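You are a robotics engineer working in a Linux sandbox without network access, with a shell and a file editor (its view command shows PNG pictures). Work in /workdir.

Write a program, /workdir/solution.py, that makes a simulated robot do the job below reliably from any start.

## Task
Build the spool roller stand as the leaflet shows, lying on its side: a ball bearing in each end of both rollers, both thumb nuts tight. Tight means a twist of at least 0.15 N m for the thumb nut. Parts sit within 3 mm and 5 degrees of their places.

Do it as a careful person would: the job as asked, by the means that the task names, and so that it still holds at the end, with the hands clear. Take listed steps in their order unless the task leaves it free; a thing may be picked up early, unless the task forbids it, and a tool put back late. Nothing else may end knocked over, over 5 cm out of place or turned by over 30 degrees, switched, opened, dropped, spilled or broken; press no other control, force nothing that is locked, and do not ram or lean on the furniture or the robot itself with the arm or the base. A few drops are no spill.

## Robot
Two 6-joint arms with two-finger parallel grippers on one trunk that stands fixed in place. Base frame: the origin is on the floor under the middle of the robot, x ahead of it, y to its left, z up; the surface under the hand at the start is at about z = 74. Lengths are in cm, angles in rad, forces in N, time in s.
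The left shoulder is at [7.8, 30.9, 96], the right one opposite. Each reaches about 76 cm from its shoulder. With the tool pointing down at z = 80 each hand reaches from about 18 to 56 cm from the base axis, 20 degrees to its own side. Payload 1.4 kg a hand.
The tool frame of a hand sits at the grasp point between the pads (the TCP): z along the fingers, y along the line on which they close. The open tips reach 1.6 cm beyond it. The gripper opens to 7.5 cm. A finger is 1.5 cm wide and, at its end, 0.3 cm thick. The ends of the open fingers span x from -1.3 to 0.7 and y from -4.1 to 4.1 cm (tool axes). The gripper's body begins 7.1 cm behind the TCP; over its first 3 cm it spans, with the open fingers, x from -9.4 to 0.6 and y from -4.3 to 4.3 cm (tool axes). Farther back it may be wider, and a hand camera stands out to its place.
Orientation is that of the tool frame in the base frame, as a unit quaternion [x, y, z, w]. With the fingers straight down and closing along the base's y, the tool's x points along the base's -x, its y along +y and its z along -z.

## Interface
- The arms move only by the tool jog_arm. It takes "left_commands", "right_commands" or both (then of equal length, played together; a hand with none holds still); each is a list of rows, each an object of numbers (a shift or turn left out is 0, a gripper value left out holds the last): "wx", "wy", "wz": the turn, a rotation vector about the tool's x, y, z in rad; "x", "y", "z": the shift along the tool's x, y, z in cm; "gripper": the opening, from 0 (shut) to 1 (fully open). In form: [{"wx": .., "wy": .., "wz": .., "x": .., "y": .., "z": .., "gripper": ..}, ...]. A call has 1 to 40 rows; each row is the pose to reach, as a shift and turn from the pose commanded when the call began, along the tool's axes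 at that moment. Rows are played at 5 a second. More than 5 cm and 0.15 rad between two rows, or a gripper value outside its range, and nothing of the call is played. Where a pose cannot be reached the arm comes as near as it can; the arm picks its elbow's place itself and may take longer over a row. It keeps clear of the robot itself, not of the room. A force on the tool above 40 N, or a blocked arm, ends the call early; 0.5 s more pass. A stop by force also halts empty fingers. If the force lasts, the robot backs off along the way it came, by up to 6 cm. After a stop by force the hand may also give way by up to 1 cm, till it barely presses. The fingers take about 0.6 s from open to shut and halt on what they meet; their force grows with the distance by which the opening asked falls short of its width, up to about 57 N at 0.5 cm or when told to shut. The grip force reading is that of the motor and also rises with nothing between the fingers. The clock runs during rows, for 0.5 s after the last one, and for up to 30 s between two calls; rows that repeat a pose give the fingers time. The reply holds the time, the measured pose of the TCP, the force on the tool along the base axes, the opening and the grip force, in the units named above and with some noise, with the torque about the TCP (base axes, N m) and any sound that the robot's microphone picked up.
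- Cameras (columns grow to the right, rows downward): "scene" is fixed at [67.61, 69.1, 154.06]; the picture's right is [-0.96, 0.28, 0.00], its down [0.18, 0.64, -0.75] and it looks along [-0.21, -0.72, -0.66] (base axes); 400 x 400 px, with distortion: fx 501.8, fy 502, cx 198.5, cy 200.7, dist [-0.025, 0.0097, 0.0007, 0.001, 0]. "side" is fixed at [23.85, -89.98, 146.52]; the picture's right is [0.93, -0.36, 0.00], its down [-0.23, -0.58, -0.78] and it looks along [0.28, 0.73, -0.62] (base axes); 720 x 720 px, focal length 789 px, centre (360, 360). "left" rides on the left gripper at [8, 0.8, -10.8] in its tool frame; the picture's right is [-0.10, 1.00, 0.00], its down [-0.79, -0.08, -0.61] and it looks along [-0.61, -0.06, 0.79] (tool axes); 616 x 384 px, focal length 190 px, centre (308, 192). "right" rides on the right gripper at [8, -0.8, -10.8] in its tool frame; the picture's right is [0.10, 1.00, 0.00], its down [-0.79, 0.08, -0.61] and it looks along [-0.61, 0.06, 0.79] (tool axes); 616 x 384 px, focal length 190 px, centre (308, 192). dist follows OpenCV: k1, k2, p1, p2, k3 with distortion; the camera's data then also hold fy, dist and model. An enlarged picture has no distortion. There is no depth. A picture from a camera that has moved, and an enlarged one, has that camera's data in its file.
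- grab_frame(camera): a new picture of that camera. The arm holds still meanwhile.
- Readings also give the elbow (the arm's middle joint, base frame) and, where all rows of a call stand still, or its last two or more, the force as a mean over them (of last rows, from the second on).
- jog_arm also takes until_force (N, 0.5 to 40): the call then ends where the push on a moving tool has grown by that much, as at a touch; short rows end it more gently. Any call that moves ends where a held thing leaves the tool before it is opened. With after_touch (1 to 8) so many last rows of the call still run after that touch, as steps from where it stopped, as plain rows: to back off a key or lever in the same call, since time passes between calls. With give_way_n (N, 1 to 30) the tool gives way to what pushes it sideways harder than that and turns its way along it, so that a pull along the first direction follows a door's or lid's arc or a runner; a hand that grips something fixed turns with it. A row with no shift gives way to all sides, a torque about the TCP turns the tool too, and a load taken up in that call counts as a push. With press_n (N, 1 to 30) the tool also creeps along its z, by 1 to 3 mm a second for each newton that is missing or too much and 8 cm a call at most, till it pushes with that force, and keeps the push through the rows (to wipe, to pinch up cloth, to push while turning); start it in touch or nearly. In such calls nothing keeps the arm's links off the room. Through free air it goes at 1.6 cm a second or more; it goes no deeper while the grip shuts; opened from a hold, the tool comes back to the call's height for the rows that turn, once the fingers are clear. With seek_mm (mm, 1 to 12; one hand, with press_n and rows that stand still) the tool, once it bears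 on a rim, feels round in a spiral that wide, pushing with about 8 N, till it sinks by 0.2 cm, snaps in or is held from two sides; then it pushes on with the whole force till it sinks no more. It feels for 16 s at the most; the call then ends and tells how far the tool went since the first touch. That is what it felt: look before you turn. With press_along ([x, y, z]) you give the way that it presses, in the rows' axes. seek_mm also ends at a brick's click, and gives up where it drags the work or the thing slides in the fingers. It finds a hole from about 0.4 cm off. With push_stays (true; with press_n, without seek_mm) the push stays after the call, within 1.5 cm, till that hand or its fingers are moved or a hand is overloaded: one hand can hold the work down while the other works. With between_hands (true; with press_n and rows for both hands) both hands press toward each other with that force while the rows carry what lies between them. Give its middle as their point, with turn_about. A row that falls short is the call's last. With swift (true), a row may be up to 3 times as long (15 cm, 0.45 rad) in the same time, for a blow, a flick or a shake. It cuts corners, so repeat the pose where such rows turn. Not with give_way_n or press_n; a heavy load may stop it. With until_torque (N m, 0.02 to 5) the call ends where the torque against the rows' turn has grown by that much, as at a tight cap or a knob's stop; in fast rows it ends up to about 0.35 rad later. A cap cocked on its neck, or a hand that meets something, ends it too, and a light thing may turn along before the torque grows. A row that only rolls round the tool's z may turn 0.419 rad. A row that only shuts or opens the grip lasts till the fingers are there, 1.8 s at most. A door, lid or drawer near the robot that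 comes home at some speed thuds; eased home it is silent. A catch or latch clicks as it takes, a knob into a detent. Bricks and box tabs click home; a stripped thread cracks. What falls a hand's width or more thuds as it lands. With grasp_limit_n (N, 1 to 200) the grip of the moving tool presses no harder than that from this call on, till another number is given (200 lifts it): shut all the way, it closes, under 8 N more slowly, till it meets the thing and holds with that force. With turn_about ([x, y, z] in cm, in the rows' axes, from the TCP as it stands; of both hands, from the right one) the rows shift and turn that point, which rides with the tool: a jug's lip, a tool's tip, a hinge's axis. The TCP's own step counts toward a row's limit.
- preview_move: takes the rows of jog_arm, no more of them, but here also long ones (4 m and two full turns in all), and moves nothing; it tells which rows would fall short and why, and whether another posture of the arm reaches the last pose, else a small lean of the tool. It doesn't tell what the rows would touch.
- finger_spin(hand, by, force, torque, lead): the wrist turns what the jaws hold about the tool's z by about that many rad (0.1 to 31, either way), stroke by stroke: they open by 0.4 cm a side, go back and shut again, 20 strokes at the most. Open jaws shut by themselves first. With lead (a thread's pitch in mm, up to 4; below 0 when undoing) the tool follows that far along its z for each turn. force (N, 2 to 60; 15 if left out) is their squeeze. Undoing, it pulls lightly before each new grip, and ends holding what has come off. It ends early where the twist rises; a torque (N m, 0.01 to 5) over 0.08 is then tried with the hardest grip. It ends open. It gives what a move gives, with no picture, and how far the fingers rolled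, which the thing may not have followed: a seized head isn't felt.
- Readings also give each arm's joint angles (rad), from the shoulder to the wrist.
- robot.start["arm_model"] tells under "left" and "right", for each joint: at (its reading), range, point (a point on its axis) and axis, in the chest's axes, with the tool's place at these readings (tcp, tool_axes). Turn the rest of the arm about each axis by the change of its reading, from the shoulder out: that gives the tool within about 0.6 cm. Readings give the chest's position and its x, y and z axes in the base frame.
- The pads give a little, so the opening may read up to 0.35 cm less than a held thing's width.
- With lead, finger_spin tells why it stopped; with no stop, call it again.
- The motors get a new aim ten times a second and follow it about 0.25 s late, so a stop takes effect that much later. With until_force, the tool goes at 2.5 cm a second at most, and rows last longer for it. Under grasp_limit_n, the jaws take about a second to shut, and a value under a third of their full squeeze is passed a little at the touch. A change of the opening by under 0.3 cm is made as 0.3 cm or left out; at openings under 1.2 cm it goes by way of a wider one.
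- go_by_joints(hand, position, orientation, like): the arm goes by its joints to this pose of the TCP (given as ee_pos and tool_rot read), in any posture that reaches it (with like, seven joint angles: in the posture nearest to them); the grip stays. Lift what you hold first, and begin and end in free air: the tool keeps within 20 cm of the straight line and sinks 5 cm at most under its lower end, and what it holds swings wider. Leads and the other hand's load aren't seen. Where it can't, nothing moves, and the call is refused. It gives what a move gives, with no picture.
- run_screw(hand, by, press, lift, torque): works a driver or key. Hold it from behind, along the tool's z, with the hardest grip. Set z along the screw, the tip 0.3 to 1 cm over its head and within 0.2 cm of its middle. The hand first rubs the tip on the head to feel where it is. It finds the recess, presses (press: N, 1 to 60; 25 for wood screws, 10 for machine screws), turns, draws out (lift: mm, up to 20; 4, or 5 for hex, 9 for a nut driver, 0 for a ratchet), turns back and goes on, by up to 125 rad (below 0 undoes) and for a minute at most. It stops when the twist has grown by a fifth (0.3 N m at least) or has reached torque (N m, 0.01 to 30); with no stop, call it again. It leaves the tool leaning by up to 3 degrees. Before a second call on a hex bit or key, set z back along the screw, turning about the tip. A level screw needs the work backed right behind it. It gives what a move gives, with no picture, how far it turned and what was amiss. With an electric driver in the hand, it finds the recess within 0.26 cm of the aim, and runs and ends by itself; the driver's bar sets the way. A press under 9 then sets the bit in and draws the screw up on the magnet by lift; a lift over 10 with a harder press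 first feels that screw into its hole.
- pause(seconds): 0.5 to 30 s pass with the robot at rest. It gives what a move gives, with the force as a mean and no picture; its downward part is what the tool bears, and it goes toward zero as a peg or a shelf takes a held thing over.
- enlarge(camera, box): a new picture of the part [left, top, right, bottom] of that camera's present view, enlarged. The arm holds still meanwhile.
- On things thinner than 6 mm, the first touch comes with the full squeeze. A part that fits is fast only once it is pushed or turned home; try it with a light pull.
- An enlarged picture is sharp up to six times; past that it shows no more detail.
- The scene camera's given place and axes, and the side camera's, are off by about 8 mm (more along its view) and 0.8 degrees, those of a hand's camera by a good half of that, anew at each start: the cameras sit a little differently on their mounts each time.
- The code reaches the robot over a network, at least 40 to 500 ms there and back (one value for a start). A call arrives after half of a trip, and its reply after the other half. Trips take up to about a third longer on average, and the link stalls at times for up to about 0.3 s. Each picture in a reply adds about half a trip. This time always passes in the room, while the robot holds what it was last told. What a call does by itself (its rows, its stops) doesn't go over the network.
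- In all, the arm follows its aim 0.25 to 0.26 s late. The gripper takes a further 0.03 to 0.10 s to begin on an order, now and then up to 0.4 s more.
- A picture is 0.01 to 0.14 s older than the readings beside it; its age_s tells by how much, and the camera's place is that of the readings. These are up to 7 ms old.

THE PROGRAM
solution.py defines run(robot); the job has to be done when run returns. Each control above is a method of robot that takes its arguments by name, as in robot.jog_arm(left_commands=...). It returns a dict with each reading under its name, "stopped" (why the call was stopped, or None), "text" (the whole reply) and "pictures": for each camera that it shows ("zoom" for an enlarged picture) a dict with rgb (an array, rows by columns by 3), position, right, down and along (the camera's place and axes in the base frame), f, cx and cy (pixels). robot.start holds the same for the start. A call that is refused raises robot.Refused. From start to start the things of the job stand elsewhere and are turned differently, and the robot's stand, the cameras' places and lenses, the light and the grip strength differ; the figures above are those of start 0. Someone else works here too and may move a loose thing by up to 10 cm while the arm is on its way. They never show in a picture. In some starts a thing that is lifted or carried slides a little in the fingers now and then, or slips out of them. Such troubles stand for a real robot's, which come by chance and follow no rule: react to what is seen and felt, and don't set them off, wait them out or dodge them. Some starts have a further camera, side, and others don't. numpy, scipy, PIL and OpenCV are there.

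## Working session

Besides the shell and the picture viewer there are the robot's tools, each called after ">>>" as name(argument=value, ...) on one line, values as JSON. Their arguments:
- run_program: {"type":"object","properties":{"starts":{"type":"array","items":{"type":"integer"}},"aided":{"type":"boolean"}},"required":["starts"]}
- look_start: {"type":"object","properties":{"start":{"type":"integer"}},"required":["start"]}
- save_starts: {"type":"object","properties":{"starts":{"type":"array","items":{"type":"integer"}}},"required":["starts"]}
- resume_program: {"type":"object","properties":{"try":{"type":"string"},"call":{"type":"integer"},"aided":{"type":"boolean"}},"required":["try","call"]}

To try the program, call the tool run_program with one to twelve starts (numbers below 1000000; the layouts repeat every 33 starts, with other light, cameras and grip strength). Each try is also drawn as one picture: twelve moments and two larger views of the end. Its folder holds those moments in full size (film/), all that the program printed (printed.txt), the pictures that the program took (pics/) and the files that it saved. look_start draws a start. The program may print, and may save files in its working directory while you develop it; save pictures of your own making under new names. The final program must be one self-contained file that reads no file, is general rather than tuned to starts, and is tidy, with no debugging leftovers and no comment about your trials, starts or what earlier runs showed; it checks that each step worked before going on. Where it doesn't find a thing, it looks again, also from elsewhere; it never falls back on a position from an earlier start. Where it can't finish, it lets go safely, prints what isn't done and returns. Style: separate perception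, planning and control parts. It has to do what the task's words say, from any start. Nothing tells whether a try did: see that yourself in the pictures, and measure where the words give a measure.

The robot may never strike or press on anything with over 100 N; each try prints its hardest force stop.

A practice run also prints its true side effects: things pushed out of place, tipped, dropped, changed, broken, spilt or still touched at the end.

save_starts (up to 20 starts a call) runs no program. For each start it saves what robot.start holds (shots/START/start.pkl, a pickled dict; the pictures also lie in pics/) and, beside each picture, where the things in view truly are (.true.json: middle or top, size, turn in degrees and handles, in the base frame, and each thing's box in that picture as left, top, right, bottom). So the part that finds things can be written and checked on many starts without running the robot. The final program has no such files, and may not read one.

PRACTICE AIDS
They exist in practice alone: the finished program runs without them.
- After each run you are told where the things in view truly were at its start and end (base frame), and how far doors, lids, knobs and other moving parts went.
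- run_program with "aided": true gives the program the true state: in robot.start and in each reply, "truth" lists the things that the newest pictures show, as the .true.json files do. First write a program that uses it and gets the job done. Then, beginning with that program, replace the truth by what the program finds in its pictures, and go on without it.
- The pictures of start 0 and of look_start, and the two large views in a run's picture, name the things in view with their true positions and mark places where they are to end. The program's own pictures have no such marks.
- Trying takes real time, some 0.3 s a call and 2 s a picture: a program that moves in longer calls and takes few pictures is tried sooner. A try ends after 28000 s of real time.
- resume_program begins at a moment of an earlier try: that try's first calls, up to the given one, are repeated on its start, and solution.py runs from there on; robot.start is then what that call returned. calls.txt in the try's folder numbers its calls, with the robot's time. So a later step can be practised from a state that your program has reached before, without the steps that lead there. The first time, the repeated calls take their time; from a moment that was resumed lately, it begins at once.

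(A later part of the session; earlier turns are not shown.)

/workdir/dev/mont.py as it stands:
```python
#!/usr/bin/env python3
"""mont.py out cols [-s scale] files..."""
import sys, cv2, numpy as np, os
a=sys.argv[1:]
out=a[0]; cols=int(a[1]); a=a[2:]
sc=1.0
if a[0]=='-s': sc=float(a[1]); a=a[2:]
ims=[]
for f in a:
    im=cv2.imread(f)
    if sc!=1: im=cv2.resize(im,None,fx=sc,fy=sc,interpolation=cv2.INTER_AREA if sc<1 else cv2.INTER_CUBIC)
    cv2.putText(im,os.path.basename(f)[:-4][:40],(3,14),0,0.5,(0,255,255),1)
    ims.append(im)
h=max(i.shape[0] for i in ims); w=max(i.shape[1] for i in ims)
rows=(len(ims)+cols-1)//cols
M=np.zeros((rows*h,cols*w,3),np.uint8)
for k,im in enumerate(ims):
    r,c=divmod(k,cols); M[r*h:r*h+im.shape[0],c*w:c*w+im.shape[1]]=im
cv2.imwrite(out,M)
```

```bash
cd /workdir; dev/lg 26 0 9 9 f | head -60; ls runs/026_start0/f | tail -30
```

```text
STEP 9 fitting a side plate
  pick [271] side plate right at [55.95 -29.58 75.2] tilt 10 course 86 cost 0.0
   fit 186 [275] side plate 216/216 at [55.77 -29.65 75.15] d [-0.08 0.17 -0.05] [-0.03 0.04 -0.01] sd [0.33 0.32 0.22]
   fit 187 [278] side plate 212/216 at [55.77 -29.66 75.14] d [-0.07 0.06 -0.06] [-0.11 -0.12 -0.08] sd [0.16 0.13 0.12]
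   pick miss [-0.45 -1. -1.83 0.3 -0.08 -0.06] F[0.1, -0.7, 0.9] w6.79
   fit 188 [282] side plate 164/184 at [55.78 -29.58 77.65] d [0.02 0. 0.07] [-0.01 -0.2 -0.02] sd [0.3 0.04 0.3]
   in hand [0.04 0.03 -1.14 -0.01 -0.12 -0.03] F[0.4, 0.7, -2.3] w4.88
   fit 189 [285] side plate 159/188 at [30.02 -0.13 85.59] d [-0.02 -0.01 -0.56] [-0.12 -0.19 0.05] sd [0.3 0.04 0.3]
   fit 190 [285] axle plate 849/1046 at [37.87 -0.25 74.03] d [0.14 0.09 0.03] [0.54 -0.26 0.79] sd [0.38 0.35 0.2]
   offset [285] [-0.87 79.19 30.13 -0.38 -0.01 -0.32]
   fit 191 [288] side plate 166/188 at [38.01 -0.3 85.7] d [0.01 0. -0.02] [-0.28 -0.08 -0.05] sd [0.31 0.04 0.3]
   fit 192 [288] axle plate 73/ 74 at [38. -0.4 74.03] d [-0.04 0.06 0.03] [0.07 0.03 -0.16] sd [0.22 0.2 0.16]
   offset [288] [0.6 -0.09 31.77 -0.02 -0.35 -0.15]
   fit 193 [291] side plate 172/188 at [38. -0.39 84.56] d [-0. -0. 0.] [-0.31 -0. -0.01] sd [0.31 0.04 0.3]
   fit 194 [291] axle plate 59/ 59 at [38.03 -0.35 74.03] d [0.02 0.01 0.03] [-0. -0.02 -0.01] sd [0.11 0.11 0.11]
   offset [291] [-0.59 0.21 20.41 -0.4 0.07 -0.18]
   lowered 0.90 [-0.54 0.49 8.33 -0.55 0.22 -0.2] F[0.5, -0.8, 0.8] w4.88
   lowered -0.10 [-1.08 0.22 -1.12 -0.69 0.22 -0.3] F[0.5, 0.4, 2.3] w4.88
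   fit 195 [295] side plate 118/125 at [38.01 -0.46 82.39] d [-0. -0. 0.] [0.2 0.03 -0.01] sd [0.31 0.04 0.3]
   fit 196 [295] axle plate 86/148 at [37.98 -0.43 73.9] d [-0.06 0.06 -0.1] [0.63 -0.68 0.31] sd [0.26 0.25 0.19]
   fit 197 [296] axle plate 30/ 96 at [37.78 -0.96 73.95] d [-0.6 0.24 -0.05] [0.06 0.1 2.03] sd [0.59 0.59 0.24]
  TROUBLE [296] Missing('the axle plate is not where it was')
   fit 198 [302] side plate 158/188 at [29.94 -0.06 86.04] d [0.02 0.01 -0.04] [-0.18 -0.4 -0.12] sd [0.31 0.04 0.3]
   fit 199 [302] axle plate 883/1051 at [37.96 -0.26 73.99] d [0.11 0.08 -0.01] [0.22 -0.15 0.] sd [0.61 0.6 0.19]
   offset [302] [-0.4 80.57 35.28 -0.27 -0.36 -0.02]
   fit 200 [305] side plate 165/188 at [38.01 -0.37 85.7] d [-0.01 -0.01 0.04] [-0.15 0.36 0.14] sd [0.32 0.04 0.3]
   fit 201 [305] axle plate 61/ 61 at [38.02 -0.39 74.04] d [-0.06 0.03 0.04] [0.04 0.04 -0.14] sd [0.22 0.21 0.15]
   offset [305] [-0.22 0.13 31.65 0. 0.46 -0.05]
   fit 202 [308] side plate 174/188 at [38.07 -0.28 84.61] d [-0. -0. 0.] [-0.07 -0.03 -0.01] sd [0.31 0.04 0.3]
   fit 203 [308] axle plate 62/ 62 at [38.02 -0.36 74.02] d [-0.01 0.02 0.02] [0.02 0.01 -0.01] sd [0.12 0.12 0.12]
   offset [308] [0.54 -0.52 20.95 -0.48 0.17 -0.]
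   fit 204 [311] side plate 174/188 at [38.11 -0.29 84.51] d [-0. -0. -0.] [-0.1 -0. 0.] sd [0.31 0.04 0.3]
   fit 205 [311] axle plate 62/ 62 at [38.02 -0.33 73.98] d [0.02 0.01 -0.02] [0.02 -0.02 -0.02] sd [0.09 0.09 0.1]
   offset [311] [0.25 -0.84 20.25 -0.35 0.26 -0.05]
   fit 206 [314] side plate 172/188 at [38.05 -0.39 84.52] d [-0. -0. 0.] [-0.05 0. -0.01] sd [0.31 0.04 0.3]
   fit 207 [314] axle plate 57/ 58 at [38.05 -0.39 74.02] d [-0.03 -0.02 0.02] [0. 0.01 -0.09] sd [0.09 0.09 0.09]
   offset [314] [-0.3 -0.07 20.09 -0.33 0.5 0.03]
   lowered 0.90 [-0.83 0.1 8.42 -0.32 0.5 0.02] F[-0.4, 0.5, 1.4] w4.88
   lowered -0.10 [-0.16 0.01 -0.65 -0.4 0.42 0.09] F[-1.1, 0.1, 1.3] w4.88
   fit 208 [318] side plate 132/139 at [38.04 -0.35 82.44] d [-0. -0. 0.] [0.18 0.05 0.] sd [0.31 0.04 0.3]
   fit 209 [318] axle plate 75/149 at [37.93 -0.32 73.64] d [0.04 0.11 -0.36] [0.32 -0.24 0.34] sd [0.25 0.25 0.19]
   fit 210 [319] axle plate 40/ 97 at [38. -0.83 73.95] d [-0.48 0.03 -0.05] [-0.15 0.12 0.] sd [0.59 0.59 0.24]
  TROUBLE [319] Missing('the axle plate is not where it was')
   fit 211 [325] side plate 165/188 at [29.96 -0.1 86.17] d [0.01 0.01 -0.02] [-0.02 -0.25 -0.07] sd [0.31 0.04 0.3]
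   fit 212 [325] axle plate 876/1047 at [38. -0.3 73.98] d [0.06 0.04 -0.02] [0.12 -0.05 0.18] sd [0.61 0.6 0.19]
   offset [325] [-0.49 80.55 36.8 0.11 -0.21 -0.11]
   fit 213 [328] side plate 171/188 at [38.03 -0.22 85.73] d [-0.01 -0.01 0.02] [-0.17 0.19 0.08] sd [0.31 0.04 0.3]
   fit 214 [328] axle plate 73/ 74 at [37.98 -0.36 74.02] d [-0.05 0.07 0.02] [0.09 0.05 -0.11] sd [0.22 0.21 0.15]
   offset [328] [1.03 -0.32 32.18 -0.07 -0.01 0.22]
   fit 215 [331] side plate 183/188 at [38. -0.37 84.51] d [-0. -0. 0.] [-0.22 -0.02 0.01] sd [0.31 0.04 0.3]
   fit 216 [331] axle plate 58/ 58 at [38.05 -0.32 74.02] d [0.01 -0.01 0.02] [-0.01 -0.02 -0.03] sd [0.12 0.12 0.12]
   offset [331] [-0.73 0.38 20. -0.57 0.14 0.06]
   fit 217 [334] side plate 175/188 at [38.08 -0.33 84.56] d [0. -0. -0.] [0.01 -0.01 0.] sd [0.31 0.04 0.3]
   fit 218 [334] axle plate 61/ 62 at [38.03 -0.37 74.] d [-0.03 0.01 -0.] [0.04 0.02 -0.11] sd [0.1 0.1 0.11]
   offset [334] [0.06 -0.48 20.65 0.2 -0.19 0.39]
   fit 219 [337] side plate 175/188 at [38.1 -0.33 84.57] d [-0. 0. 0.] [0.02 -0.01 0.] sd [0.31 0.04 0.3]
   fit 220 [337] axle plate 58/ 58 at [38.02 -0.33 74.01] d [0.01 0.03 0.01] [0.01 -0. 0.02] sd [0.09 0.09 0.1]
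   offset [337] [-0.24 -0.84 20.6 0.31 0.05 0.05]
   fit 221 [340] side plate 178/188 at [38.08 -0.3 84.42] d [0. 0. 0.] [-0.07 0.02 0.01] sd [0.31 0.04 0.3]
   fit 222 [340] axle plate 57/ 58 at [38.11 -0.3 74.02] d [0.04 -0.07 0.02] [-0.09 -0.08 0.01] sd [0.09 0.09 0.1]
197_trouble.jpg
209.pkl
209_1_axle.jpg
209_axle.jpg
210.pkl
210_axle.jpg
210_trouble.jpg
224.pkl
224_1_axle.jpg
224_axle.jpg
225.pkl
225_axle.jpg
225_trouble.jpg
237.pkl
237_1_axle.jpg
237_axle.jpg
238.pkl
238_axle.jpg
238_trouble.jpg
246.pkl
246_1_axle.jpg
246_axle.jpg
247.pkl
247_axle.jpg
247_trouble.jpg
261.pkl
261_1_axle.jpg
261_axle.jpg
262.pkl
262_axle.jpg
```

```bash
cd /workdir; dev/lg 26 28 9 13 | head -120
```

```text
STEP 9 fitting a side plate
  pick [333] side plate right at [62.21 -15.91 75.2] tilt 30 course 87 cost 3.8
   [335] jog_arm: stops so far: 1, the hardest at 40 N | stopped in row 33 (right hand): the force on the tool passed its limit at 40 N (the readings are from after the s
   [335] jog_arm STOPPED: stopped in row 33 (right hand): the force on the tool passed its limit at 40 N (the readings are from after the stop); the commanded pose is now
   [336] jog_arm: stops so far: 2, the hardest at 40 N | stopped in row 1 (right hand): the force on the tool passed its limit at 40 N (the readings are from after the st
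   [336] jog_arm STOPPED: stopped in row 1 (right hand): the force on the tool passed its limit at 40 N (the readings are from after the stop); the commanded pose is now 
   [337] jog_arm: stops so far: 3, the hardest at 40 N | stopped in row 3 (right hand): the force on the tool passed its limit at 40 N (the readings are from after the st
   [337] jog_arm STOPPED: stopped in row 3 (right hand): the force on the tool passed its limit at 40 N (the readings are from after the stop); the commanded pose is now 
  TROUBLE [337] Trouble('the right arm did not get to its place')
   [339] jog_arm: stops so far: 3, the hardest at 40 N
   [340] jog_arm: stops so far: 3, the hardest at 40 N
  pick [340] side plate right at [62.21 -15.91 75.2] tilt 30 course 87 cost 3.8
   [341] jog_arm: stops so far: 3, the hardest at 40 N
   [342] jog_arm: stops so far: 4, the hardest at 40 N | stopped in row 6 (right hand): the force on the tool passed its limit at 40 N (the readings are from after the st
   [342] jog_arm STOPPED: stopped in row 6 (right hand): the force on the tool passed its limit at 40 N (the readings are from after the stop); the commanded pose is now 
   [343] jog_arm: stops so far: 4, the hardest at 40 N
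   [345] jog_arm: stops so far: 5, the hardest at 40 N | stopped in row 3 (right hand): the force on the tool passed its limit at 40 N (the readings are from after the st
   [345] jog_arm STOPPED: stopped in row 3 (right hand): the force on the tool passed its limit at 40 N (the readings are from after the stop); the commanded pose is now 
  TROUBLE [345] Trouble('the right arm was held up')
   [347] jog_arm: stops so far: 5, the hardest at 40 N
   [348] jog_arm: stops so far: 5, the hardest at 40 N
  pick [348] side plate right at [62.95 -15.77 75.2] tilt 20 course 86 cost 5.7
   [349] jog_arm: stops so far: 5, the hardest at 40 N
   [351] jog_arm: stops so far: 5, the hardest at 40 N
   [352] jog_arm: stops so far: 5, the hardest at 40 N
   pick miss [-2.71 -5.44 -1.06 0.67 -0.36 -0.2] F[3.2, 0.2, 0.1] w6.8
   [354] jog_arm: stops so far: 5, the hardest at 40 N
   [355] jog_arm: stops so far: 5, the hardest at 40 N
   [356] jog_arm: stops so far: 5, the hardest at 40 N
   in hand [-2.75 1.23 0.84 -0.45 0.21 -1.74] F[3.1, 0.8, -2.3] w4.96
   [359] jog_arm: stops so far: 5, the hardest at 40 N
   offset [361] [-3.27 -85.01 35.86 0.15 0.99 -0.4]
   [362] jog_arm: stops so far: 5, the hardest at 40 N
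   offset [364] [0.62 0.66 29.05 0.38 0.01 0.07]
   [365] jog_arm: stops so far: 5, the hardest at 40 N
   offset [367] [-0.95 -0.64 20.27 0.33 -0.07 -0.29]
   [368] jog_arm: stops so far: 5, the hardest at 40 N
   offset [370] [0.77 0.37 19.42 0.01 -0.15 -0.1]
   [371] jog_arm: stops so far: 5, the hardest at 40 N
   offset [373] [-0.15 -1.14 21.14 -0.16 -0.32 -0.5]
   [374] jog_arm: stops so far: 5, the hardest at 40 N
   offset [376] [0.19 0.05 20.15 0.06 0.01 -0.31]
   [377] jog_arm: stops so far: 5, the hardest at 40 N
   lowered 0.90 [0.22 -0.12 10.17 0.06 -0.01 -0.31] F[-0.3, 0.5, 0.4] w4.94
   [378] jog_arm: stops so far: 5, the hardest at 40 N
   lowered -0.10 [0.08 -0.13 -0.53 0.25 0.14 -0.38] F[0.6, -0.8, 1.3] w4.94
   offset [380] [0.35 -0.03 0.31 0.34 0.05 -0.59]
   [381] jog_arm: stops so far: 5, the hardest at 40 N
   [382] jog_arm: stops so far: 5, the hardest at 40 N
   [383] jog_arm: stops so far: 5, the hardest at 40 N
   on stand side plate [0.23 0.1 -0.09 -0.01 0.07 -0.4]
STEP 10 running down a thumb nut
  pick [385] thumb nut left at [55.09 14.67 73.99] tilt 20 course -10 cost 0.8
   [386] jog_arm: stops so far: 5, the hardest at 40 N
   [387] jog_arm: stops so far: 5, the hardest at 40 N
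   [389] jog_arm: stops so far: 5, the hardest at 40 N
   [390] jog_arm: stops so far: 5, the hardest at 40 N
   pick miss [-0.39 0.34 -0.06 -0.22 -0.22 0.01] F[0.2, -0.4, 1.6] w4.37
   [392] jog_arm: stops so far: 5, the hardest at 40 N
   [393] jog_arm: stops so far: 5, the hardest at 40 N
   [394] jog_arm: stops so far: 5, the hardest at 40 N
   in hand [0.37 0.21 1.44 -0.09 -0.2 -0.06] F[2.7, -0.7, -1.8] w2.62
   [396] jog_arm: stops so far: 5, the hardest at 40 N
   [397] jog_arm: stops so far: 5, the hardest at 40 N
   offset [399] [2.7 1.67 23.23 0.06 -0.27 -0.03]
   [400] jog_arm: stops so far: 5, the hardest at 40 N
   offset [402] [-0.52 -0.18 11.6 -0.08 0. 0.4]
   [403] jog_arm: stops so far: 5, the hardest at 40 N
   [404] jog_arm: stops so far: 5, the hardest at 40 N
   [405] jog_arm: stops so far: 5, the hardest at 40 N
   [406] jog_arm: stops so far: 5, the hardest at 40 N
   [407] jog_arm: stops so far: 5, the hardest at 40 N
   stroke [407] left 130 tilt 20 twist 0.00 counted 10.00 seen 10.00 ([84.0, 85.4], -89.0) [39.49 -3.56] 97
   on stand thumb nut [-0.5 -0.64 0.2 0.11 -0.61 -0.]
   [409] jog_arm: stops so far: 5, the hardest at 40 N
   [410] jog_arm: stops so far: 5, the hardest at 40 N
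   [411] jog_arm: stops so far: 5, the hardest at 40 N
   [412] jog_arm: stops so far: 5, the hardest at 40 N
   [414] jog_arm: stops so far: 5, the hardest at 40 N
   [415] jog_arm: stops so far: 5, the hardest at 40 N
   [416] jog_arm: stops so far: 5, the hardest at 40 N
   [417] jog_arm: stops so far: 5, the hardest at 40 N
   [418] jog_arm: stops so far: 5, the hardest at 40 N
   [419] jog_arm: stops so far: 5, the hardest at 40 N
   [420] jog_arm: stops so far: 5, the hardest at 40 N
   [421] jog_arm: stops so far: 5, the hardest at 40 N
   stroke [421] right 160 tilt -0 twist 0.06 counted 9.95 seen 9.96 ([83.9, 85.3], 112.0) [40.09 -3.91] 93
   on stand thumb nut [0.19 -0.31 0.31 0.41 0.11 0.]
   [423] jog_arm: stops so far: 5, the hardest at 40 N
   [425] jog_arm: stops so far: 5, the hardest at 40 N
   [426] jog_arm: stops so far: 5, the hardest at 40 N
   [427] jog_arm: stops so far: 5, the hardest at 40 N
   [428] jog_arm: stops so far: 5, the hardest at 40 N
   [429] jog_arm: stops so far: 5, the hardest at 40 N
   [430] jog_arm: stops so far: 5, the hardest at 40 N
   [431] jog_arm: stops so far: 5, the hardest at 40 N
   [432] jog_arm: stops so far: 5, the hardest at 40 N
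   stroke [432] right 160 tilt 0 twist 0.06 counted 9.89 seen 9.91 ([83.9, 85.3], -47.0) [40.53 -3.98] 82
   on stand thumb nut [0.14 -0.23 0.16 0.33 -0.16 0.]
   [434] jog_arm: stops so far: 5, the hardest at 40 N
   [436] jog_arm: stops so far: 5, the hardest at 40 N
   [437] jog_arm: stops so far: 5, the hardest at 40 N
   [438] jog_arm: stops so far: 5, the hardest at 40 N
   [439] jog_arm: stops so far: 5, the hardest at 40 N
   [440] jog_arm: stops so far: 5, the hardest at 40 N
   [441] jog_arm: stops so far: 5, the hardest at 40 N
   [442] jog_arm: stops so far: 5, the hardest at 40 N
   stroke [442] right 160 tilt 0 twist 0.06 counted 9.84 seen 9.86 ([83.8, 85.2], 153.0) [40.89 -4.08] 79
   on stand thumb nut [0.06 -0.15 0.3 0.51 0.01 0.]
   [444] jog_arm: stops so far: 5, the hardest at 40 N
   [446] jog_arm: stops so far: 5, the hardest at 40 N
   [447] jog_arm: stops so far: 5, the hardest at 40 N
   [448] jog_arm: stops so far: 5, the hardest at 40 N
   [449] jog_arm: stops so far: 5, the hardest at 40 N
   [450] jog_arm: stops so far: 5, the hardest at 40 N
   [451] jog_arm: stops so far: 5, the hardest at 40 N
   [452] jog_arm: stops so far: 5, the hardest at 40 N
   stroke [452] right 160 tilt -0 twist 0.03 counted 9.78 seen 9.81 ([83.8, 85.2], -6.0) [41.18 -4.24] 75
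   on stand thumb nut [0.16 -0.12 0.23 0.46 -0.05 0.]
   [454] jog_arm: stops so far: 5, the hardest at 40 N
```

```bash
cd /workdir; sed -i 's/| grep -v "^== check"/| grep -v "^== check" | grep -vE "jog_arm: stops so far: [0-9]+, the hardest at [0-9]+ N( \\| stopped.*)?$"/' dev/lg; W=110 dev/lg 26 28 10 13 | grep -E "stroke|STEP|TROUB|pick " | awk '{print $1,$3,$4,$6,$8,$10,$12,$13,$14,$15,$16,$17,$18,$19}' | head -50; python3 dev/mont.py view/a.png 2 runs/026_start0/f/209_axle.jpg runs/026_start0/f/209_1_axle.jpg runs/026_start0/f/210_axle.jpg runs/026_start0/f/210_trouble.jpg; ls runs/026_start28/f | head -40
```

```text
STEP running down thumb          
pick thumb nut at 14.67 tilt course -10 cost 0.8    
pick [-0.39 0.34 -0.22 0.01] -0.4, w4.37       
stroke left 130 20 0.00 10.00 10.00 ([84.0, 85.4], -89.0) [39.49 -3.56] 97 
stroke right 160 -0 0.06 9.95 9.96 ([83.9, 85.3], 112.0) [40.09 -3.91] 93 
stroke right 160 0 0.06 9.89 9.91 ([83.9, 85.3], -47.0) [40.53 -3.98] 82 
stroke right 160 0 0.06 9.84 9.86 ([83.8, 85.2], 153.0) [40.89 -4.08] 79 
stroke right 160 -0 0.03 9.78 9.81 ([83.8, 85.2], -6.0) [41.18 -4.24] 75 
stroke right 160 0 0.04 9.73 9.76 ([83.7, 85.1], -165.0) [41.76 -4.58] 67 
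stroke right 160 -0 0.02 9.67 9.71 ([83.7, 85.1], 36.0) [42.34 -5.02] 61 
stroke right 160 0 0.04 9.62 9.66 ([83.6, 85.0], -124.0) [42.68 -5.46] 53 
stroke right 160 -1 0.03 9.56 9.61 ([83.6, 85.0], 76.0) [43.24 -6.25] 42 
stroke right 160 1 0.04 9.50 9.57 ([83.5, 84.9], -83.0) [43.9 -7.17] 31 
stroke right 160 -0 0.03 9.45 9.52 ([83.5, 84.9], 118.0) [44.06 -7.85] 24 
stroke right 160 -1 0.04 9.39 9.47 ([83.4, 84.8], -42.0) [44.04 -8.48] 16 
STEP running down thumb          
pick thumb nut at -27.65 tilt course -19 cost 1.9    
pick [4.56 -2.48 0.49 0.09] -0.3, w4.35       
stroke right 160 30 0.07 9.99 9.99 ([84.0, 85.4], -7.0) [44.17 -9.02] 12 
stroke right 160 10 0.07 9.94 9.94 ([83.9, 85.3], -166.0) [44.61 -8.07] 1 
stroke right 160 10 0.05 9.88 9.90 ([83.9, 85.3], 34.0) [44.86 -7.77] 0 
stroke right 160 10 0.03 9.83 9.85 ([83.8, 85.2], -125.0) [44.91 -7.77] 0 
stroke right 160 10 0.05 9.77 9.79 ([83.8, 85.2], 75.0) [44.8 -7.77] 0 
TROUBLE Missing('the axle is where was')        
stroke right 160 20 0.03 9.72 9.74 ([83.7, 85.1], -83.0) [45.47 -5.89] -20 
stroke right 160 20 0.03 9.66 9.69 ([83.7, 85.1], 118.0) [45.71 -5.79] -22 
stroke right 160 20 0.03 9.61 9.65 ([83.6, 85.0], -41.0) [46.29 -5.45] -28 
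stroke right 160 20 0.06 9.55 9.61 ([83.6, 85.0], 160.0) [46.57 -5.35] -28 
stroke right 160 20 0.04 9.49 9.55 ([83.5, 84.9], 0.0) [47.18 -5.03] -34 
stroke right 160 20 0.03 9.44 9.50 ([83.5, 84.9], -160.0) [48.17 -4.42] -43 
TROUBLE Missing('the axle is where was')        
stroke right 155 20 0.04 9.39 9.44 ([83.4, 84.8], 46.0) [49.91 -3.71] -62 
TROUBLE Missing('the axle is where was')        
STEP tightening a nut          
TROUBLE Trouble('the hands work the together')        
TROUBLE Trouble('the hands work the together')        
TROUBLE Trouble('the hands work the together')        
TROUBLE Trouble('the hands work the together')        
TROUBLE Trouble('the hands work the together')        
003.pkl
004.pkl
005.pkl
006.pkl
013.pkl
014.pkl
023.pkl
024.pkl
030.pkl
031.pkl
036.pkl
042.pkl
046.pkl
047.pkl
048.pkl
051.pkl
057.pkl
058.pkl
059.pkl
060.pkl
061.pkl
062.pkl
062_thumb.jpg
067.pkl
069.pkl
071.pkl
072.pkl
177.pkl
177_1_axle.jpg
177_axle.jpg
178.pkl
178_axle.jpg
178_trouble.jpg
186.pkl
186_1_axle.jpg
186_axle.jpg
187.pkl
187_axle.jpg
187_trouble.jpg
216_trouble.jpg
```

View /workdir/view/a.png

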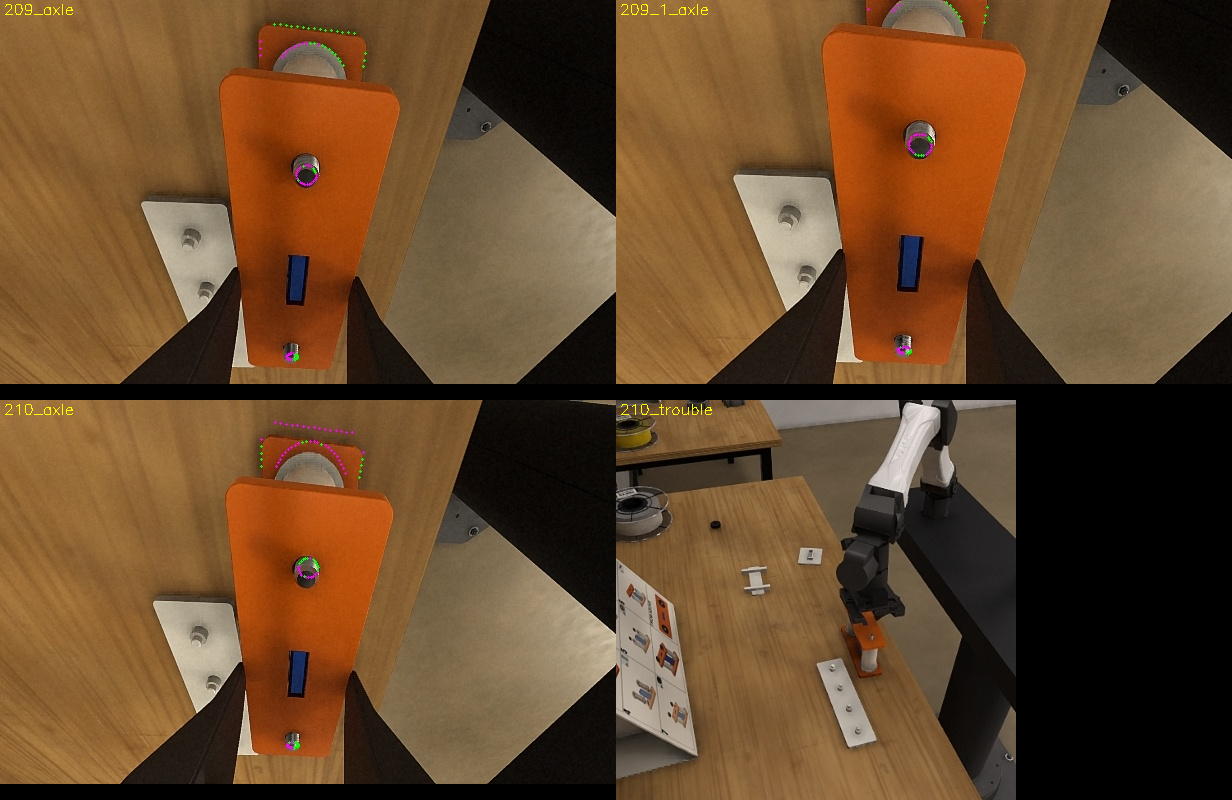

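```bash
cd /workdir; grep -iE "stroke|stand" runs/023_start*/log.txt | head -20 | cut -c1-200; echo; W=150 dev/lg 26 6 0 0 | tail -16; W=150 dev/lg 26 6 2 8 | grep -vE "offset|lowered" | head -50
```

```text
STEP 0 finding the parts
axle plate [54.71 3.47 73.99] 171 4 err [-1.09 -0.93] -0.8
thumb nut [46.81 -8.03 73.99] 125 8 err [-1.29 -0.83] 0.0
roller [55.87 15.7 74.01] 143 5 err [-0.73 -0.8] 0.0
thumb nut [29.25 1.77 74.] 71 6 err [-1.25 -0.43] 0.0
side plate [53.71 -23.85 75.2] 105 3 err [-1.59 -1.05] -1.0
bearing [30.42 14.37 75.6] 12 3 err [-0.98 -0.33] 0.0
bearing [29.27 30.06 75.6] -123 2 err [-0.73 -0.24] 0.0
bearing [29.67 24.83 75.6] -138 2 err [-0.73 -0.27] 0.0
bearing [30.06 19.61 75.6] -167 2 err [-0.84 -0.29] 0.0
cross brace [41.74 -38.09 74.5] 121 1 err [-1.96 -0.99] -0.9
left [[10.0, 2.0, 5.0, -2.0, -25.0, 17.0], [0.0, 7.0, 0.0, 1.0, 0.0, 0.0], [0.0, -0.0, 0.0, 0.0, -0.0, -0.0]] [[-0.55, 0.36, 0.26], [0.09, 0.03, -0.01
right [[-8.0, -1.0, 10.0, 31.0, 31.0, -24.0], [0.0, 12.0, 7.0, 8.0, -0.0, -0.0], [1.0, -0.0, 0.0, 0.0, 0.0, 0.0]] [[-0.62, -0.04, 0.22], [0.06, -0.01,
STEP 2 fitting a bearing
  pick [58] bearing right at [30.37 14.38 75.6] tilt 20 course 57 cost 0.2
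   pick miss [-0.51 0.1 0.05 0.3 -0.23 0.11] F[-0.1, 0.1, -0.2] w3.8
   in hand [-0.74 -0.8 1.44 -0.05 0.16 0.21] F[0.0, 0.9, -1.1] w2.05
   on stand bearing [0.03 -0.31 0.45 0.26 -0.12 -0.]
STEP 3 fitting a bearing
  pick [97] bearing left at [30. 19.61 75.6] tilt 15 course -17 cost 0.1
   pick miss [0.77 0.12 1.29 -0.19 -0.23 -0.2] F[0.2, 1.1, 1.8] w3.78
   in hand [-0.1 0.12 2.97 -0.18 -0.18 -0.24] F[1.6, -0.5, -1.8] w2.04
  TROUBLE [115] Dropped('the bearing has left the fingers')
Traceback (most recent call last):
  File "/workdir/dev/sol.py", line 2237, in attempt
    return step()
  File "/workdir/dev/sol.py", line 1972, in fit
    self.insert(hand, seat)
    ~~~~~~~~~~~^^^^^^^^^^^^
  File "/workdir/dev/sol.py", line 2047, in insert
    self.lower(hand, seat, start, level, inside, 0.14)
    ~~~~~~~~~~^^^^^^^^^^^^^^^^^^^^^^^^^^^^^^^^^^^^^^^^
  File "/workdir/dev/h.py", line 117, in g
    r=f(self,*a,**k)
  File "/workdir/dev/sol.py", line 2032, in lower
    self.cell.slide(hand, shifted(start, UP * (last - level)), step, shifted(start, UP * (first - level)))
    ~~~~~~~~~~~~~~~^^^^^^^^^^^^^^^^^^^^^^^^^^^^^^^^^^^^^^^^^^^^^^^^^^^^^^^^^^^^^^^^^^^^^^^^^^^^^^^^^^^^^^^
  File "/workdir/dev/sol.py", line 1688, in slide
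    return arm.follow(self.planner.line(hand, target, step, start), arm.lag)
           ~~~~~~~~~~^^^^^^^^^^^^^^^^^^^^^^^^^^^^^^^^^^^^^^^^^^^^^^^^^^^^^^^
  File "/workdir/dev/sol.py", line 1641, in follow
    return self.send(list(self.chain.forward(aims)), opening, **options)
           ~~~~~~~~~^^^^^^^^^^^^^^^^^^^^^^^^^^^^^^^^^^^^^^^^^^^^^^^^^^^^
  File "/workdir/dev/sol.py", line 1626, in send
    self.check_load()
    ~~~~~~~~~~~~~~~^^
  File "/workdir/dev/sol.py", line 1612, in check_load
    raise Dropped(load.shape, self.belief.tool(self.hand)[:3, 3])
sol.Dropped: the bearing has left the fingers

During handling of the above exception, another exception occurred:

Traceback (most recent call last):
  File "/workdir/dev/h.py", line 109, in logged
    try: yield
         ^^^^^
  File "/workdir/dev/h.py", line 147, in drive
    job.attempt(step)
    ~~~~~~~~~~~^^^^^^
  File "/workdir/dev/sol.py", line 2241, in attempt
    self.recover(trouble)
    ~~~~~~~~~~~~^^^^^^^^^
  File "/workdir/dev/h.py", line 117, in g
```

```bash
cd /workdir; W=150 dev/lg 26 21 7 8 | head -60; ls runs/026_start21/; ls runs/026_start28/film
```

```text
STEP 7 fitting a bearing
  pick [208] bearing left at [53.48 38.7 75.6] tilt 30 course 2 cost 0.8
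   pick miss [0.09 0.22 0.11 -0.04 -0.18 -0.38] F[0.0, -0.1, 0.9] w3.79
   in hand [-1.43 0.37 2.09 -0.25 -0.17 -0.35] F[-0.7, -0.1, -2.1] w2.06
  TROUBLE [221] Missing('the axle plate is not where it was')
  TROUBLE [228] Missing('the axle plate is not where it was')
  TROUBLE [235] Missing('the axle plate is not where it was')
  TROUBLE [242] Missing('the axle plate is not where it was')
   offset [249] [-2.1 -0.76 40.71 -0.52 -1.03 0.05]
   offset [252] [1.14 -0.44 25.83 -0.3 -0.09 0.25]
   offset [255] [-0.16 -0.8 30.06 -0.2 0.08 0.37]
   lowered 1.70 [-1.32 -0.43 16.98 -0.22 0.31 0.32] F[-0.4, 1.5, 0.8] w2.06
   lowered 0.75 [-2.22 -0.69 8.07 -0.17 0.74 0.42] F[0.6, -0.3, 2.7] w2.06
   offset [259] [-0.66 0.33 10.3 -0.19 1.22 0.45]
  TROUBLE [265] Missing('the axle plate is not where it was')
  pick [268] bearing left at [44.95 51.76 75.59] tilt 25 course 26 cost 0.5
   pick miss [-0.23 0.37 -0.18 -0.03 -0.14 0.02] F[-1.0, 0.2, 1.2] w3.77
   in hand [-0.29 0.32 -0.06 0.09 -0.43 0.01] F[0.5, 0.0, -2.3] w2.04
   offset [281] [1.64 -1.54 35.69 0.29 -0.73 -1.96]
   offset [284] [0.68 0.14 27.55 0.07 -0.02 0.08]
   lowered 1.70 [-0.41 0.82 19.09 0.1 0.1 0.09] F[-1.0, 0.8, 1.5] w2.04
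   offset [287] [-0.6 0.96 19.35 0.15 0.47 0.62]
   lowered 0.75 [0.63 0.7 9.43 0.17 0.46 0.72] F[-2.9, 2.6, 1.5] w2.04
   offset [290] [-0.48 0.54 9.68 0.24 0.61 1.66]
Traceback (most recent call last):
  File "/workdir/dev/h.py", line 109, in logged
    try: yield
         ^^^^^
  File "/workdir/dev/h.py", line 147, in drive
    job.attempt(step)
    ~~~~~~~~~~~^^^^^^
  File "/workdir/dev/sol.py", line 2237, in attempt
    return step()
  File "/workdir/dev/sol.py", line 1976, in fit
    self.confirm(hand, seat)
    ~~~~~~~~~~~~^^^^^^^^^^^^
  File "/workdir/dev/sol.py", line 1982, in confirm
    self.cell.locate(hand, stand, 0.1, 0.01, pictures)
    ~~~~~~~~~~~~~~~~^^^^^^^^^^^^^^^^^^^^^^^^^^^^^^^^^^
  File "/workdir/dev/sol.py", line 1728, in locate
    raise Missing(thing)
sol.Missing: the axle plate is not where it was

calls.txt
ck_00.pkl
ck_01.pkl
ck_02.pkl
ck_03.pkl
ck_04.pkl
ck_05.pkl
ck_06.pkl
ck_07.pkl
f
film
film.png
log.txt
pics
printed.txt
solution.py
00_0s.png
01_64s.png
02_127s.png
03_213s.png
04_349s.png
05_523s.png
06_746s.png
07_924s.png
08_1149s.png
09_1348s.png
10_1393s.png
11_1404s.png
```

```bash
cd /workdir; sed -i 's/| grep -v "^== check"/| grep -vE "^(== check|  File|    [~^a-z]|Traceback|During|$)"/' dev/lg; W=130 dev/lg 26 6 3 3 f | head -32 | tail -24; W=130 dev/lg 26 21 7 7 f | grep -E "axle" | head -14; ls runs/026_start21/f | tail -32 | tr '\n' ' '; ls runs/026_start6/f | tail -12 | tr '\n' ' '; ls runs/023*/
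```

```text
   fit 99 [111] axle plate 379/420 at [38.27 -1. 73.99] d [0.06 0.04 -0.02] [0.19 0.29 0.1] sd [0.39 0.4 0.19]
   offset [111] [-3.05 0.63 105.61 0.16 0.45 -0.48]
   fit 100 [114] bearing 64/ 64 at [38.9 4.22 84.68] d [-0.01 0.02 -0.01] [0.19 0.05 -0.] sd [0.26 0.15 0.3]
   fit 101 [114] axle plate 317/372 at [38.3 -0.99 74.01] d [-0.04 0.01 0.01] [-0.05 0.08 -0.08] sd [0.11 0.11 0.1]
   offset [114] [0.33 -0.52 97.73 0.31 0.43 0.37]
  TROUBLE [115] Dropped('the bearing has left the fingers')
   fit 102 [122] roller 163/188 at [55.83 15.84 74.06] d [0.01 -0.08 0.04] [0.03 0.11 0.12] sd [0.3 0.27 0.26]
   fit 103 [122] thumb nut 81/ 86 at [29.18 1.81 73.81] d [-0.03 0.03 -0.18] [-0.02 0.03 -0.06] sd [0.15 0.14 0.31]
   fit 104 [122] bearing 37/ 80 at [35.77 -6.42 75.43] d [-0.46 2.03 -0.17] [-0.17 -0.18 -0.05] sd [1.04 1.02 0.33]
   fit 105 [124] side plate 216/216 at [53.73 -23.77 75.27] d [-0.04 -0.05 0.07] [0.08 0.21 0.06] sd [0.26 0.34 0.33]
   fit 106 [124] thumb nut 86/ 86 at [47.24 -8.16 73.33] d [-0.45 -0.25 -0.66] [0.47 -0.82 -0.08] sd [0.21 0.12 0.3]
   fit 107 [124] thumb nut 86/ 86 at [29.15 1.92 74.] d [0.05 0.08 0.] [0.17 0.11 0.01] sd [0.09 0.1 0.31]
   fit 108 [124] bearing 63/ 80 at [29.25 30.01 75.46] d [-0. 0.07 -0.15] [0.17 0.29 -0.03] sd [0.31 0.2 0.35]
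   fit 109 [124] bearing 53/ 80 at [29.61 24.69 75.67] d [0.07 0.11 0.07] [-0.19 0.23 -0.] sd [0.21 0.21 0.33]
   fit 110 [126] roller 144/182 at [55.82 15.83 74.19] d [0.01 -0.07 0.18] [-0.24 0.02 -0.] sd [0.3 0.26 0.26]
   fit 111 [126] thumb nut 86/ 86 at [46.93 -8.44 73.31] d [-0.51 0.15 -0.68] [-0.35 -0.95 -0.03] sd [0.26 0.12 0.31]
   fit 112 [126] thumb nut 86/ 86 at [29.01 1.57 73.55] d [-0.31 0.09 -0.44] [-0.26 -0.61 0.05] sd [0.18 0.09 0.3]
   fit 113 [126] bearing 29/ 80 at [68.7 -7.7 75.62] d [1.23 -1.99 0.02] [0.11 -0.04 0.27] sd [1.13 1.05 0.34]
   fit 114 [126] bearing 41/ 80 at [67.5 -18.78 75.67] d [-1.12 0.25 0.07] [0.04 0.2 -0.07] sd [1.15 1.06 0.34]
   fit 115 [128] roller 166/186 at [55.64 15.7 74.04] d [0.08 0.14 0.03] [0.11 -0.1 -0.06] sd [0.29 0.29 0.27]
   fit 116 [128] thumb nut 86/ 86 at [47.03 -8.23 73.48] d [-0.38 -0.04 -0.5] [-0.04 -0.74 0.11] sd [0.25 0.12 0.33]
   fit 117 [128] bearing 60/ 80 at [29.3 29.68 75.91] d [0.23 0.28 0.31] [-0.33 0.36 0.02] sd [0.2 0.2 0.35]
   fit 118 [128] bearing 46/ 80 at [29.74 24.48 76.02] d [0.1 0.32 0.43] [-0.38 0.02 0.03] sd [0.09 0.18 0.35]
   fit 119 [129] bearing 79/ 80 at [29.65 24.84 75.57] d [-0.07 -0.01 -0.02] [0.39 -0.43 -0.03] sd [0.09 0.18 0.35]
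   fit 147 [220] axle plate 189/397 at [45.88 1.08 73.88] d [0.1 0.14 -0.12] [0.17 -0.28 0.16] sd [0.33 0.34 0.2]
   fit 148 [221] axle plate 172/340 at [45.89 1.1 73.9] d [0.11 0.13 -0.1] [0.06 -0.3 0.13] sd [0.63 0.63 0.26]
  TROUBLE [221] Missing('the axle plate is not where it was')
   fit 150 [227] axle plate 209/419 at [46.02 0.69 73.61] d [-0.31 0.06 -0.4] [1.22 -0.95 -0.27] sd [0.66 0.67 0.26]
   fit 151 [228] axle plate 164/364 at [46.1 0.43 73.46] d [-0.58 0.01 -0.54] [1.24 -0.56 -0.25] sd [0.85 0.86 0.3]
  TROUBLE [228] Missing('the axle plate is not where it was')
   fit 153 [234] axle plate 202/388 at [45.92 1.1 73.82] d [0.12 0.09 -0.19] [0.04 0.04 0.51] sd [0.87 0.88 0.29]
   fit 154 [235] axle plate 181/332 at [45.94 1.07 73.82] d [0.08 0.08 -0.18] [-0.1 -0.09 0.37] sd [1.02 1.03 0.34]
  TROUBLE [235] Missing('the axle plate is not where it was')
   fit 156 [241] axle plate 212/393 at [45.93 1. 73.82] d [0.02 0.1 -0.18] [-0.07 0.1 0.31] sd [1.04 1.05 0.33]
   fit 157 [242] axle plate 169/338 at [45.91 1.12 73.89] d [0.13 0.1 -0.12] [0.05 -0.4 0.09] sd [1.17 1.17 0.37]
  TROUBLE [242] Missing('the axle plate is not where it was')
   fit 159 [248] axle plate 181/388 at [45.88 1.08 73.89] d [0.1 0.14 -0.12] [-0.62 0.41 1.27] sd [1.19 1.19 0.36]
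   fit 160 [249] axle plate 210/341 at [45.95 0.88 73.81] d [-0.11 0.1 -0.19] [-0.49 1.03 0.02] sd [1.3 1.3 0.39]
153_1_axle.jpg 153_axle.jpg 154.pkl 154_axle.jpg 154_trouble.jpg 156.pkl 156_1_axle.jpg 156_axle.jpg 157.pkl 157_axle.jpg 157_trouble.jpg 159.pkl 159_1_axle.jpg 159_axle.jpg 160_axle.jpg 162_1_axle.jpg 162_axle.jpg 164_1_axle.jpg 164_axle.jpg 166_1_axle.jpg 166_axle.jpg 167.pkl 167_1_axle.jpg 167_axle.jpg 168.pkl 168_axle.jpg 168_trouble.jpg 180.pkl 180_1_axle.jpg 180_axle.jpg 181.pkl 181_axle.jpg 060.pkl 069.pkl 070.pkl 071.pkl 101_trouble.jpg 104.pkl 113.pkl 114.pkl 118.pkl 122.pkl 125.pkl 126.pkl calls.txt
ck_k11.pkl
f
film
film.png
log.txt
pics
printed.txt
solution.py
```

```bash
cd /workdir; python3 dev/mont.py view/a.png 2 runs/026_start21/f/147_axle.jpg runs/026_start21/f/148_axle.jpg runs/026_start21/f/147_1_axle.jpg runs/026_start6/f/101_trouble.jpg; tail -25 runs/023*/log.txt | cut -c1-150; grep -n "^11[3-6]" runs/026_start6/calls.txt | cut -c1-300
```

```text
== checkpoint k11 call 559 t=1048.4 cpu=13
 nudged J6 -1.28 F [-2.6, -0.4, 1.3] M [0.02, 0.06, 0.04] w 3.88 tips [-0.06  0.32 10.12]
 pressed J6 -1.28 F [-1.0, -0.6, 12.2] M [0.03, 0.28, 0.01] w 2.6 tips [-0.08  0.2   9.91]
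 turned J6 1.30 F [1.6, -2.3, 14.4] M [0.19, -0.06, 0.09] w 2.6 tips [ 0.21 -0.08  9.84]
 eased J6 1.31 F [0.7, -0.4, 3.8] M [0.07, -0.08, 0.08] w 2.6 tips [ 0.25 -0.08  9.96]
True [35.31 -2.5  74.  ] -61.45576416296022
   TRUTH 12 axle plate [35.4, -2.7, 79.0] y-62 t0 z[74.0, 84.1] | nut [37.9, -7.2, 84.0] y153 t0 z[83.3, 84.7] | nut [27.4, -18.7, 74.7] y50 t0 z[74.0
 nudged J6 -1.28 F [0.1, -0.8, 1.6] M [0.0, 0.02, 0.06] w 3.89 tips [-0.05  0.33 10.08]
 pressed J6 -1.27 F [-0.8, 0.8, 10.4] M [0.13, 0.09, 0.0] w 2.65 tips [-0.07  0.22  9.92]
 turned J6 1.29 F [1.2, 0.6, 11.7] M [-0.05, -0.09, 0.17] w 2.64 tips [-0.54  0.44  9.86]
 eased J6 1.31 F [-4.0, -2.2, 0.7] M [0.17, 0.1, 0.09] w 2.64 tips [-0.43  0.46  9.95]
False [35.3  -2.54 74.  ] -61.37680941450839
   TRUTH 13 axle plate [41.4, -3.6, 79.0] y-148 t0 z[74.0, 84.1] | nut [37.1, -6.3, 84.0] y-4 t0 z[83.3, 84.7] | nut [27.4, -18.7, 74.7] y50 t0 z[74.0
 nudged J6 -1.27 F [-0.1, -0.7, 1.5] M [0.01, 0.08, 0.03] w 3.94 tips [-0.22  0.12 10.13]
 pressed J6 -1.27 F [-2.8, -2.3, 11.8] M [0.08, 0.24, -0.02] w 2.65 tips [-0.11  0.07  9.89]
 turned J6 1.28 F [0.7, -0.1, 14.0] M [-0.14, -0.1, 0.24] w 2.62 tips [-0.18  0.2   9.82]
 eased J6 1.30 F [-3.5, -1.7, -1.1] M [0.22, 0.01, 0.03] w 2.62 tips [-0.06  0.24  9.95]
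False [35.3  -2.54 74.  ] -61.37680941450839
   TRUTH 14 axle plate [35.9, -11.7, 79.0] y69 t0 z[74.0, 84.1] | nut [37.7, -6.9, 84.0] y-150 t0 z[83.3, 84.7] | nut [27.4, -18.7, 74.7] y50 t0 z[74.
 nudged J6 -1.27 F [0.6, -0.4, 0.6] M [-0.02, 0.03, 0.02] w 3.91 tips [-0.03  0.37  9.99]
 pressed J6 -1.27 F [0.0, 0.7, 12.9] M [0.1, 0.27, 0.02] w 2.67 tips [-0.04  0.31  9.81]
 turned J6 1.30 F [-4.6, -0.2, 10.7] M [-0.07, -0.11, 0.14] w 2.67 tips [-0.71  0.36  9.8 ]
 eased J6 1.31 F [-4.6, -1.8, -0.1] M [0.22, 0.04, 0.13] w 2.67 tips [-0.5   0.4   9.91]
True [36.88 -1.49 74.  ] -90.07475079239946
   TRUTH 15 axle plate [37.2, -1.4, 79.0] y-90 t0 z[74.0, 84.1] | nut [37.2, -6.6, 84.0] y51 t0 z[83.3, 84.7] | nut [27.4, -18.7, 74.7] y50 t0 z[74.0,
113:113 243.2 s enlarge
114:114 243.5 s enlarge
115:115 246.6 s jog_arm
116:116 246.8 s grab_frame
```

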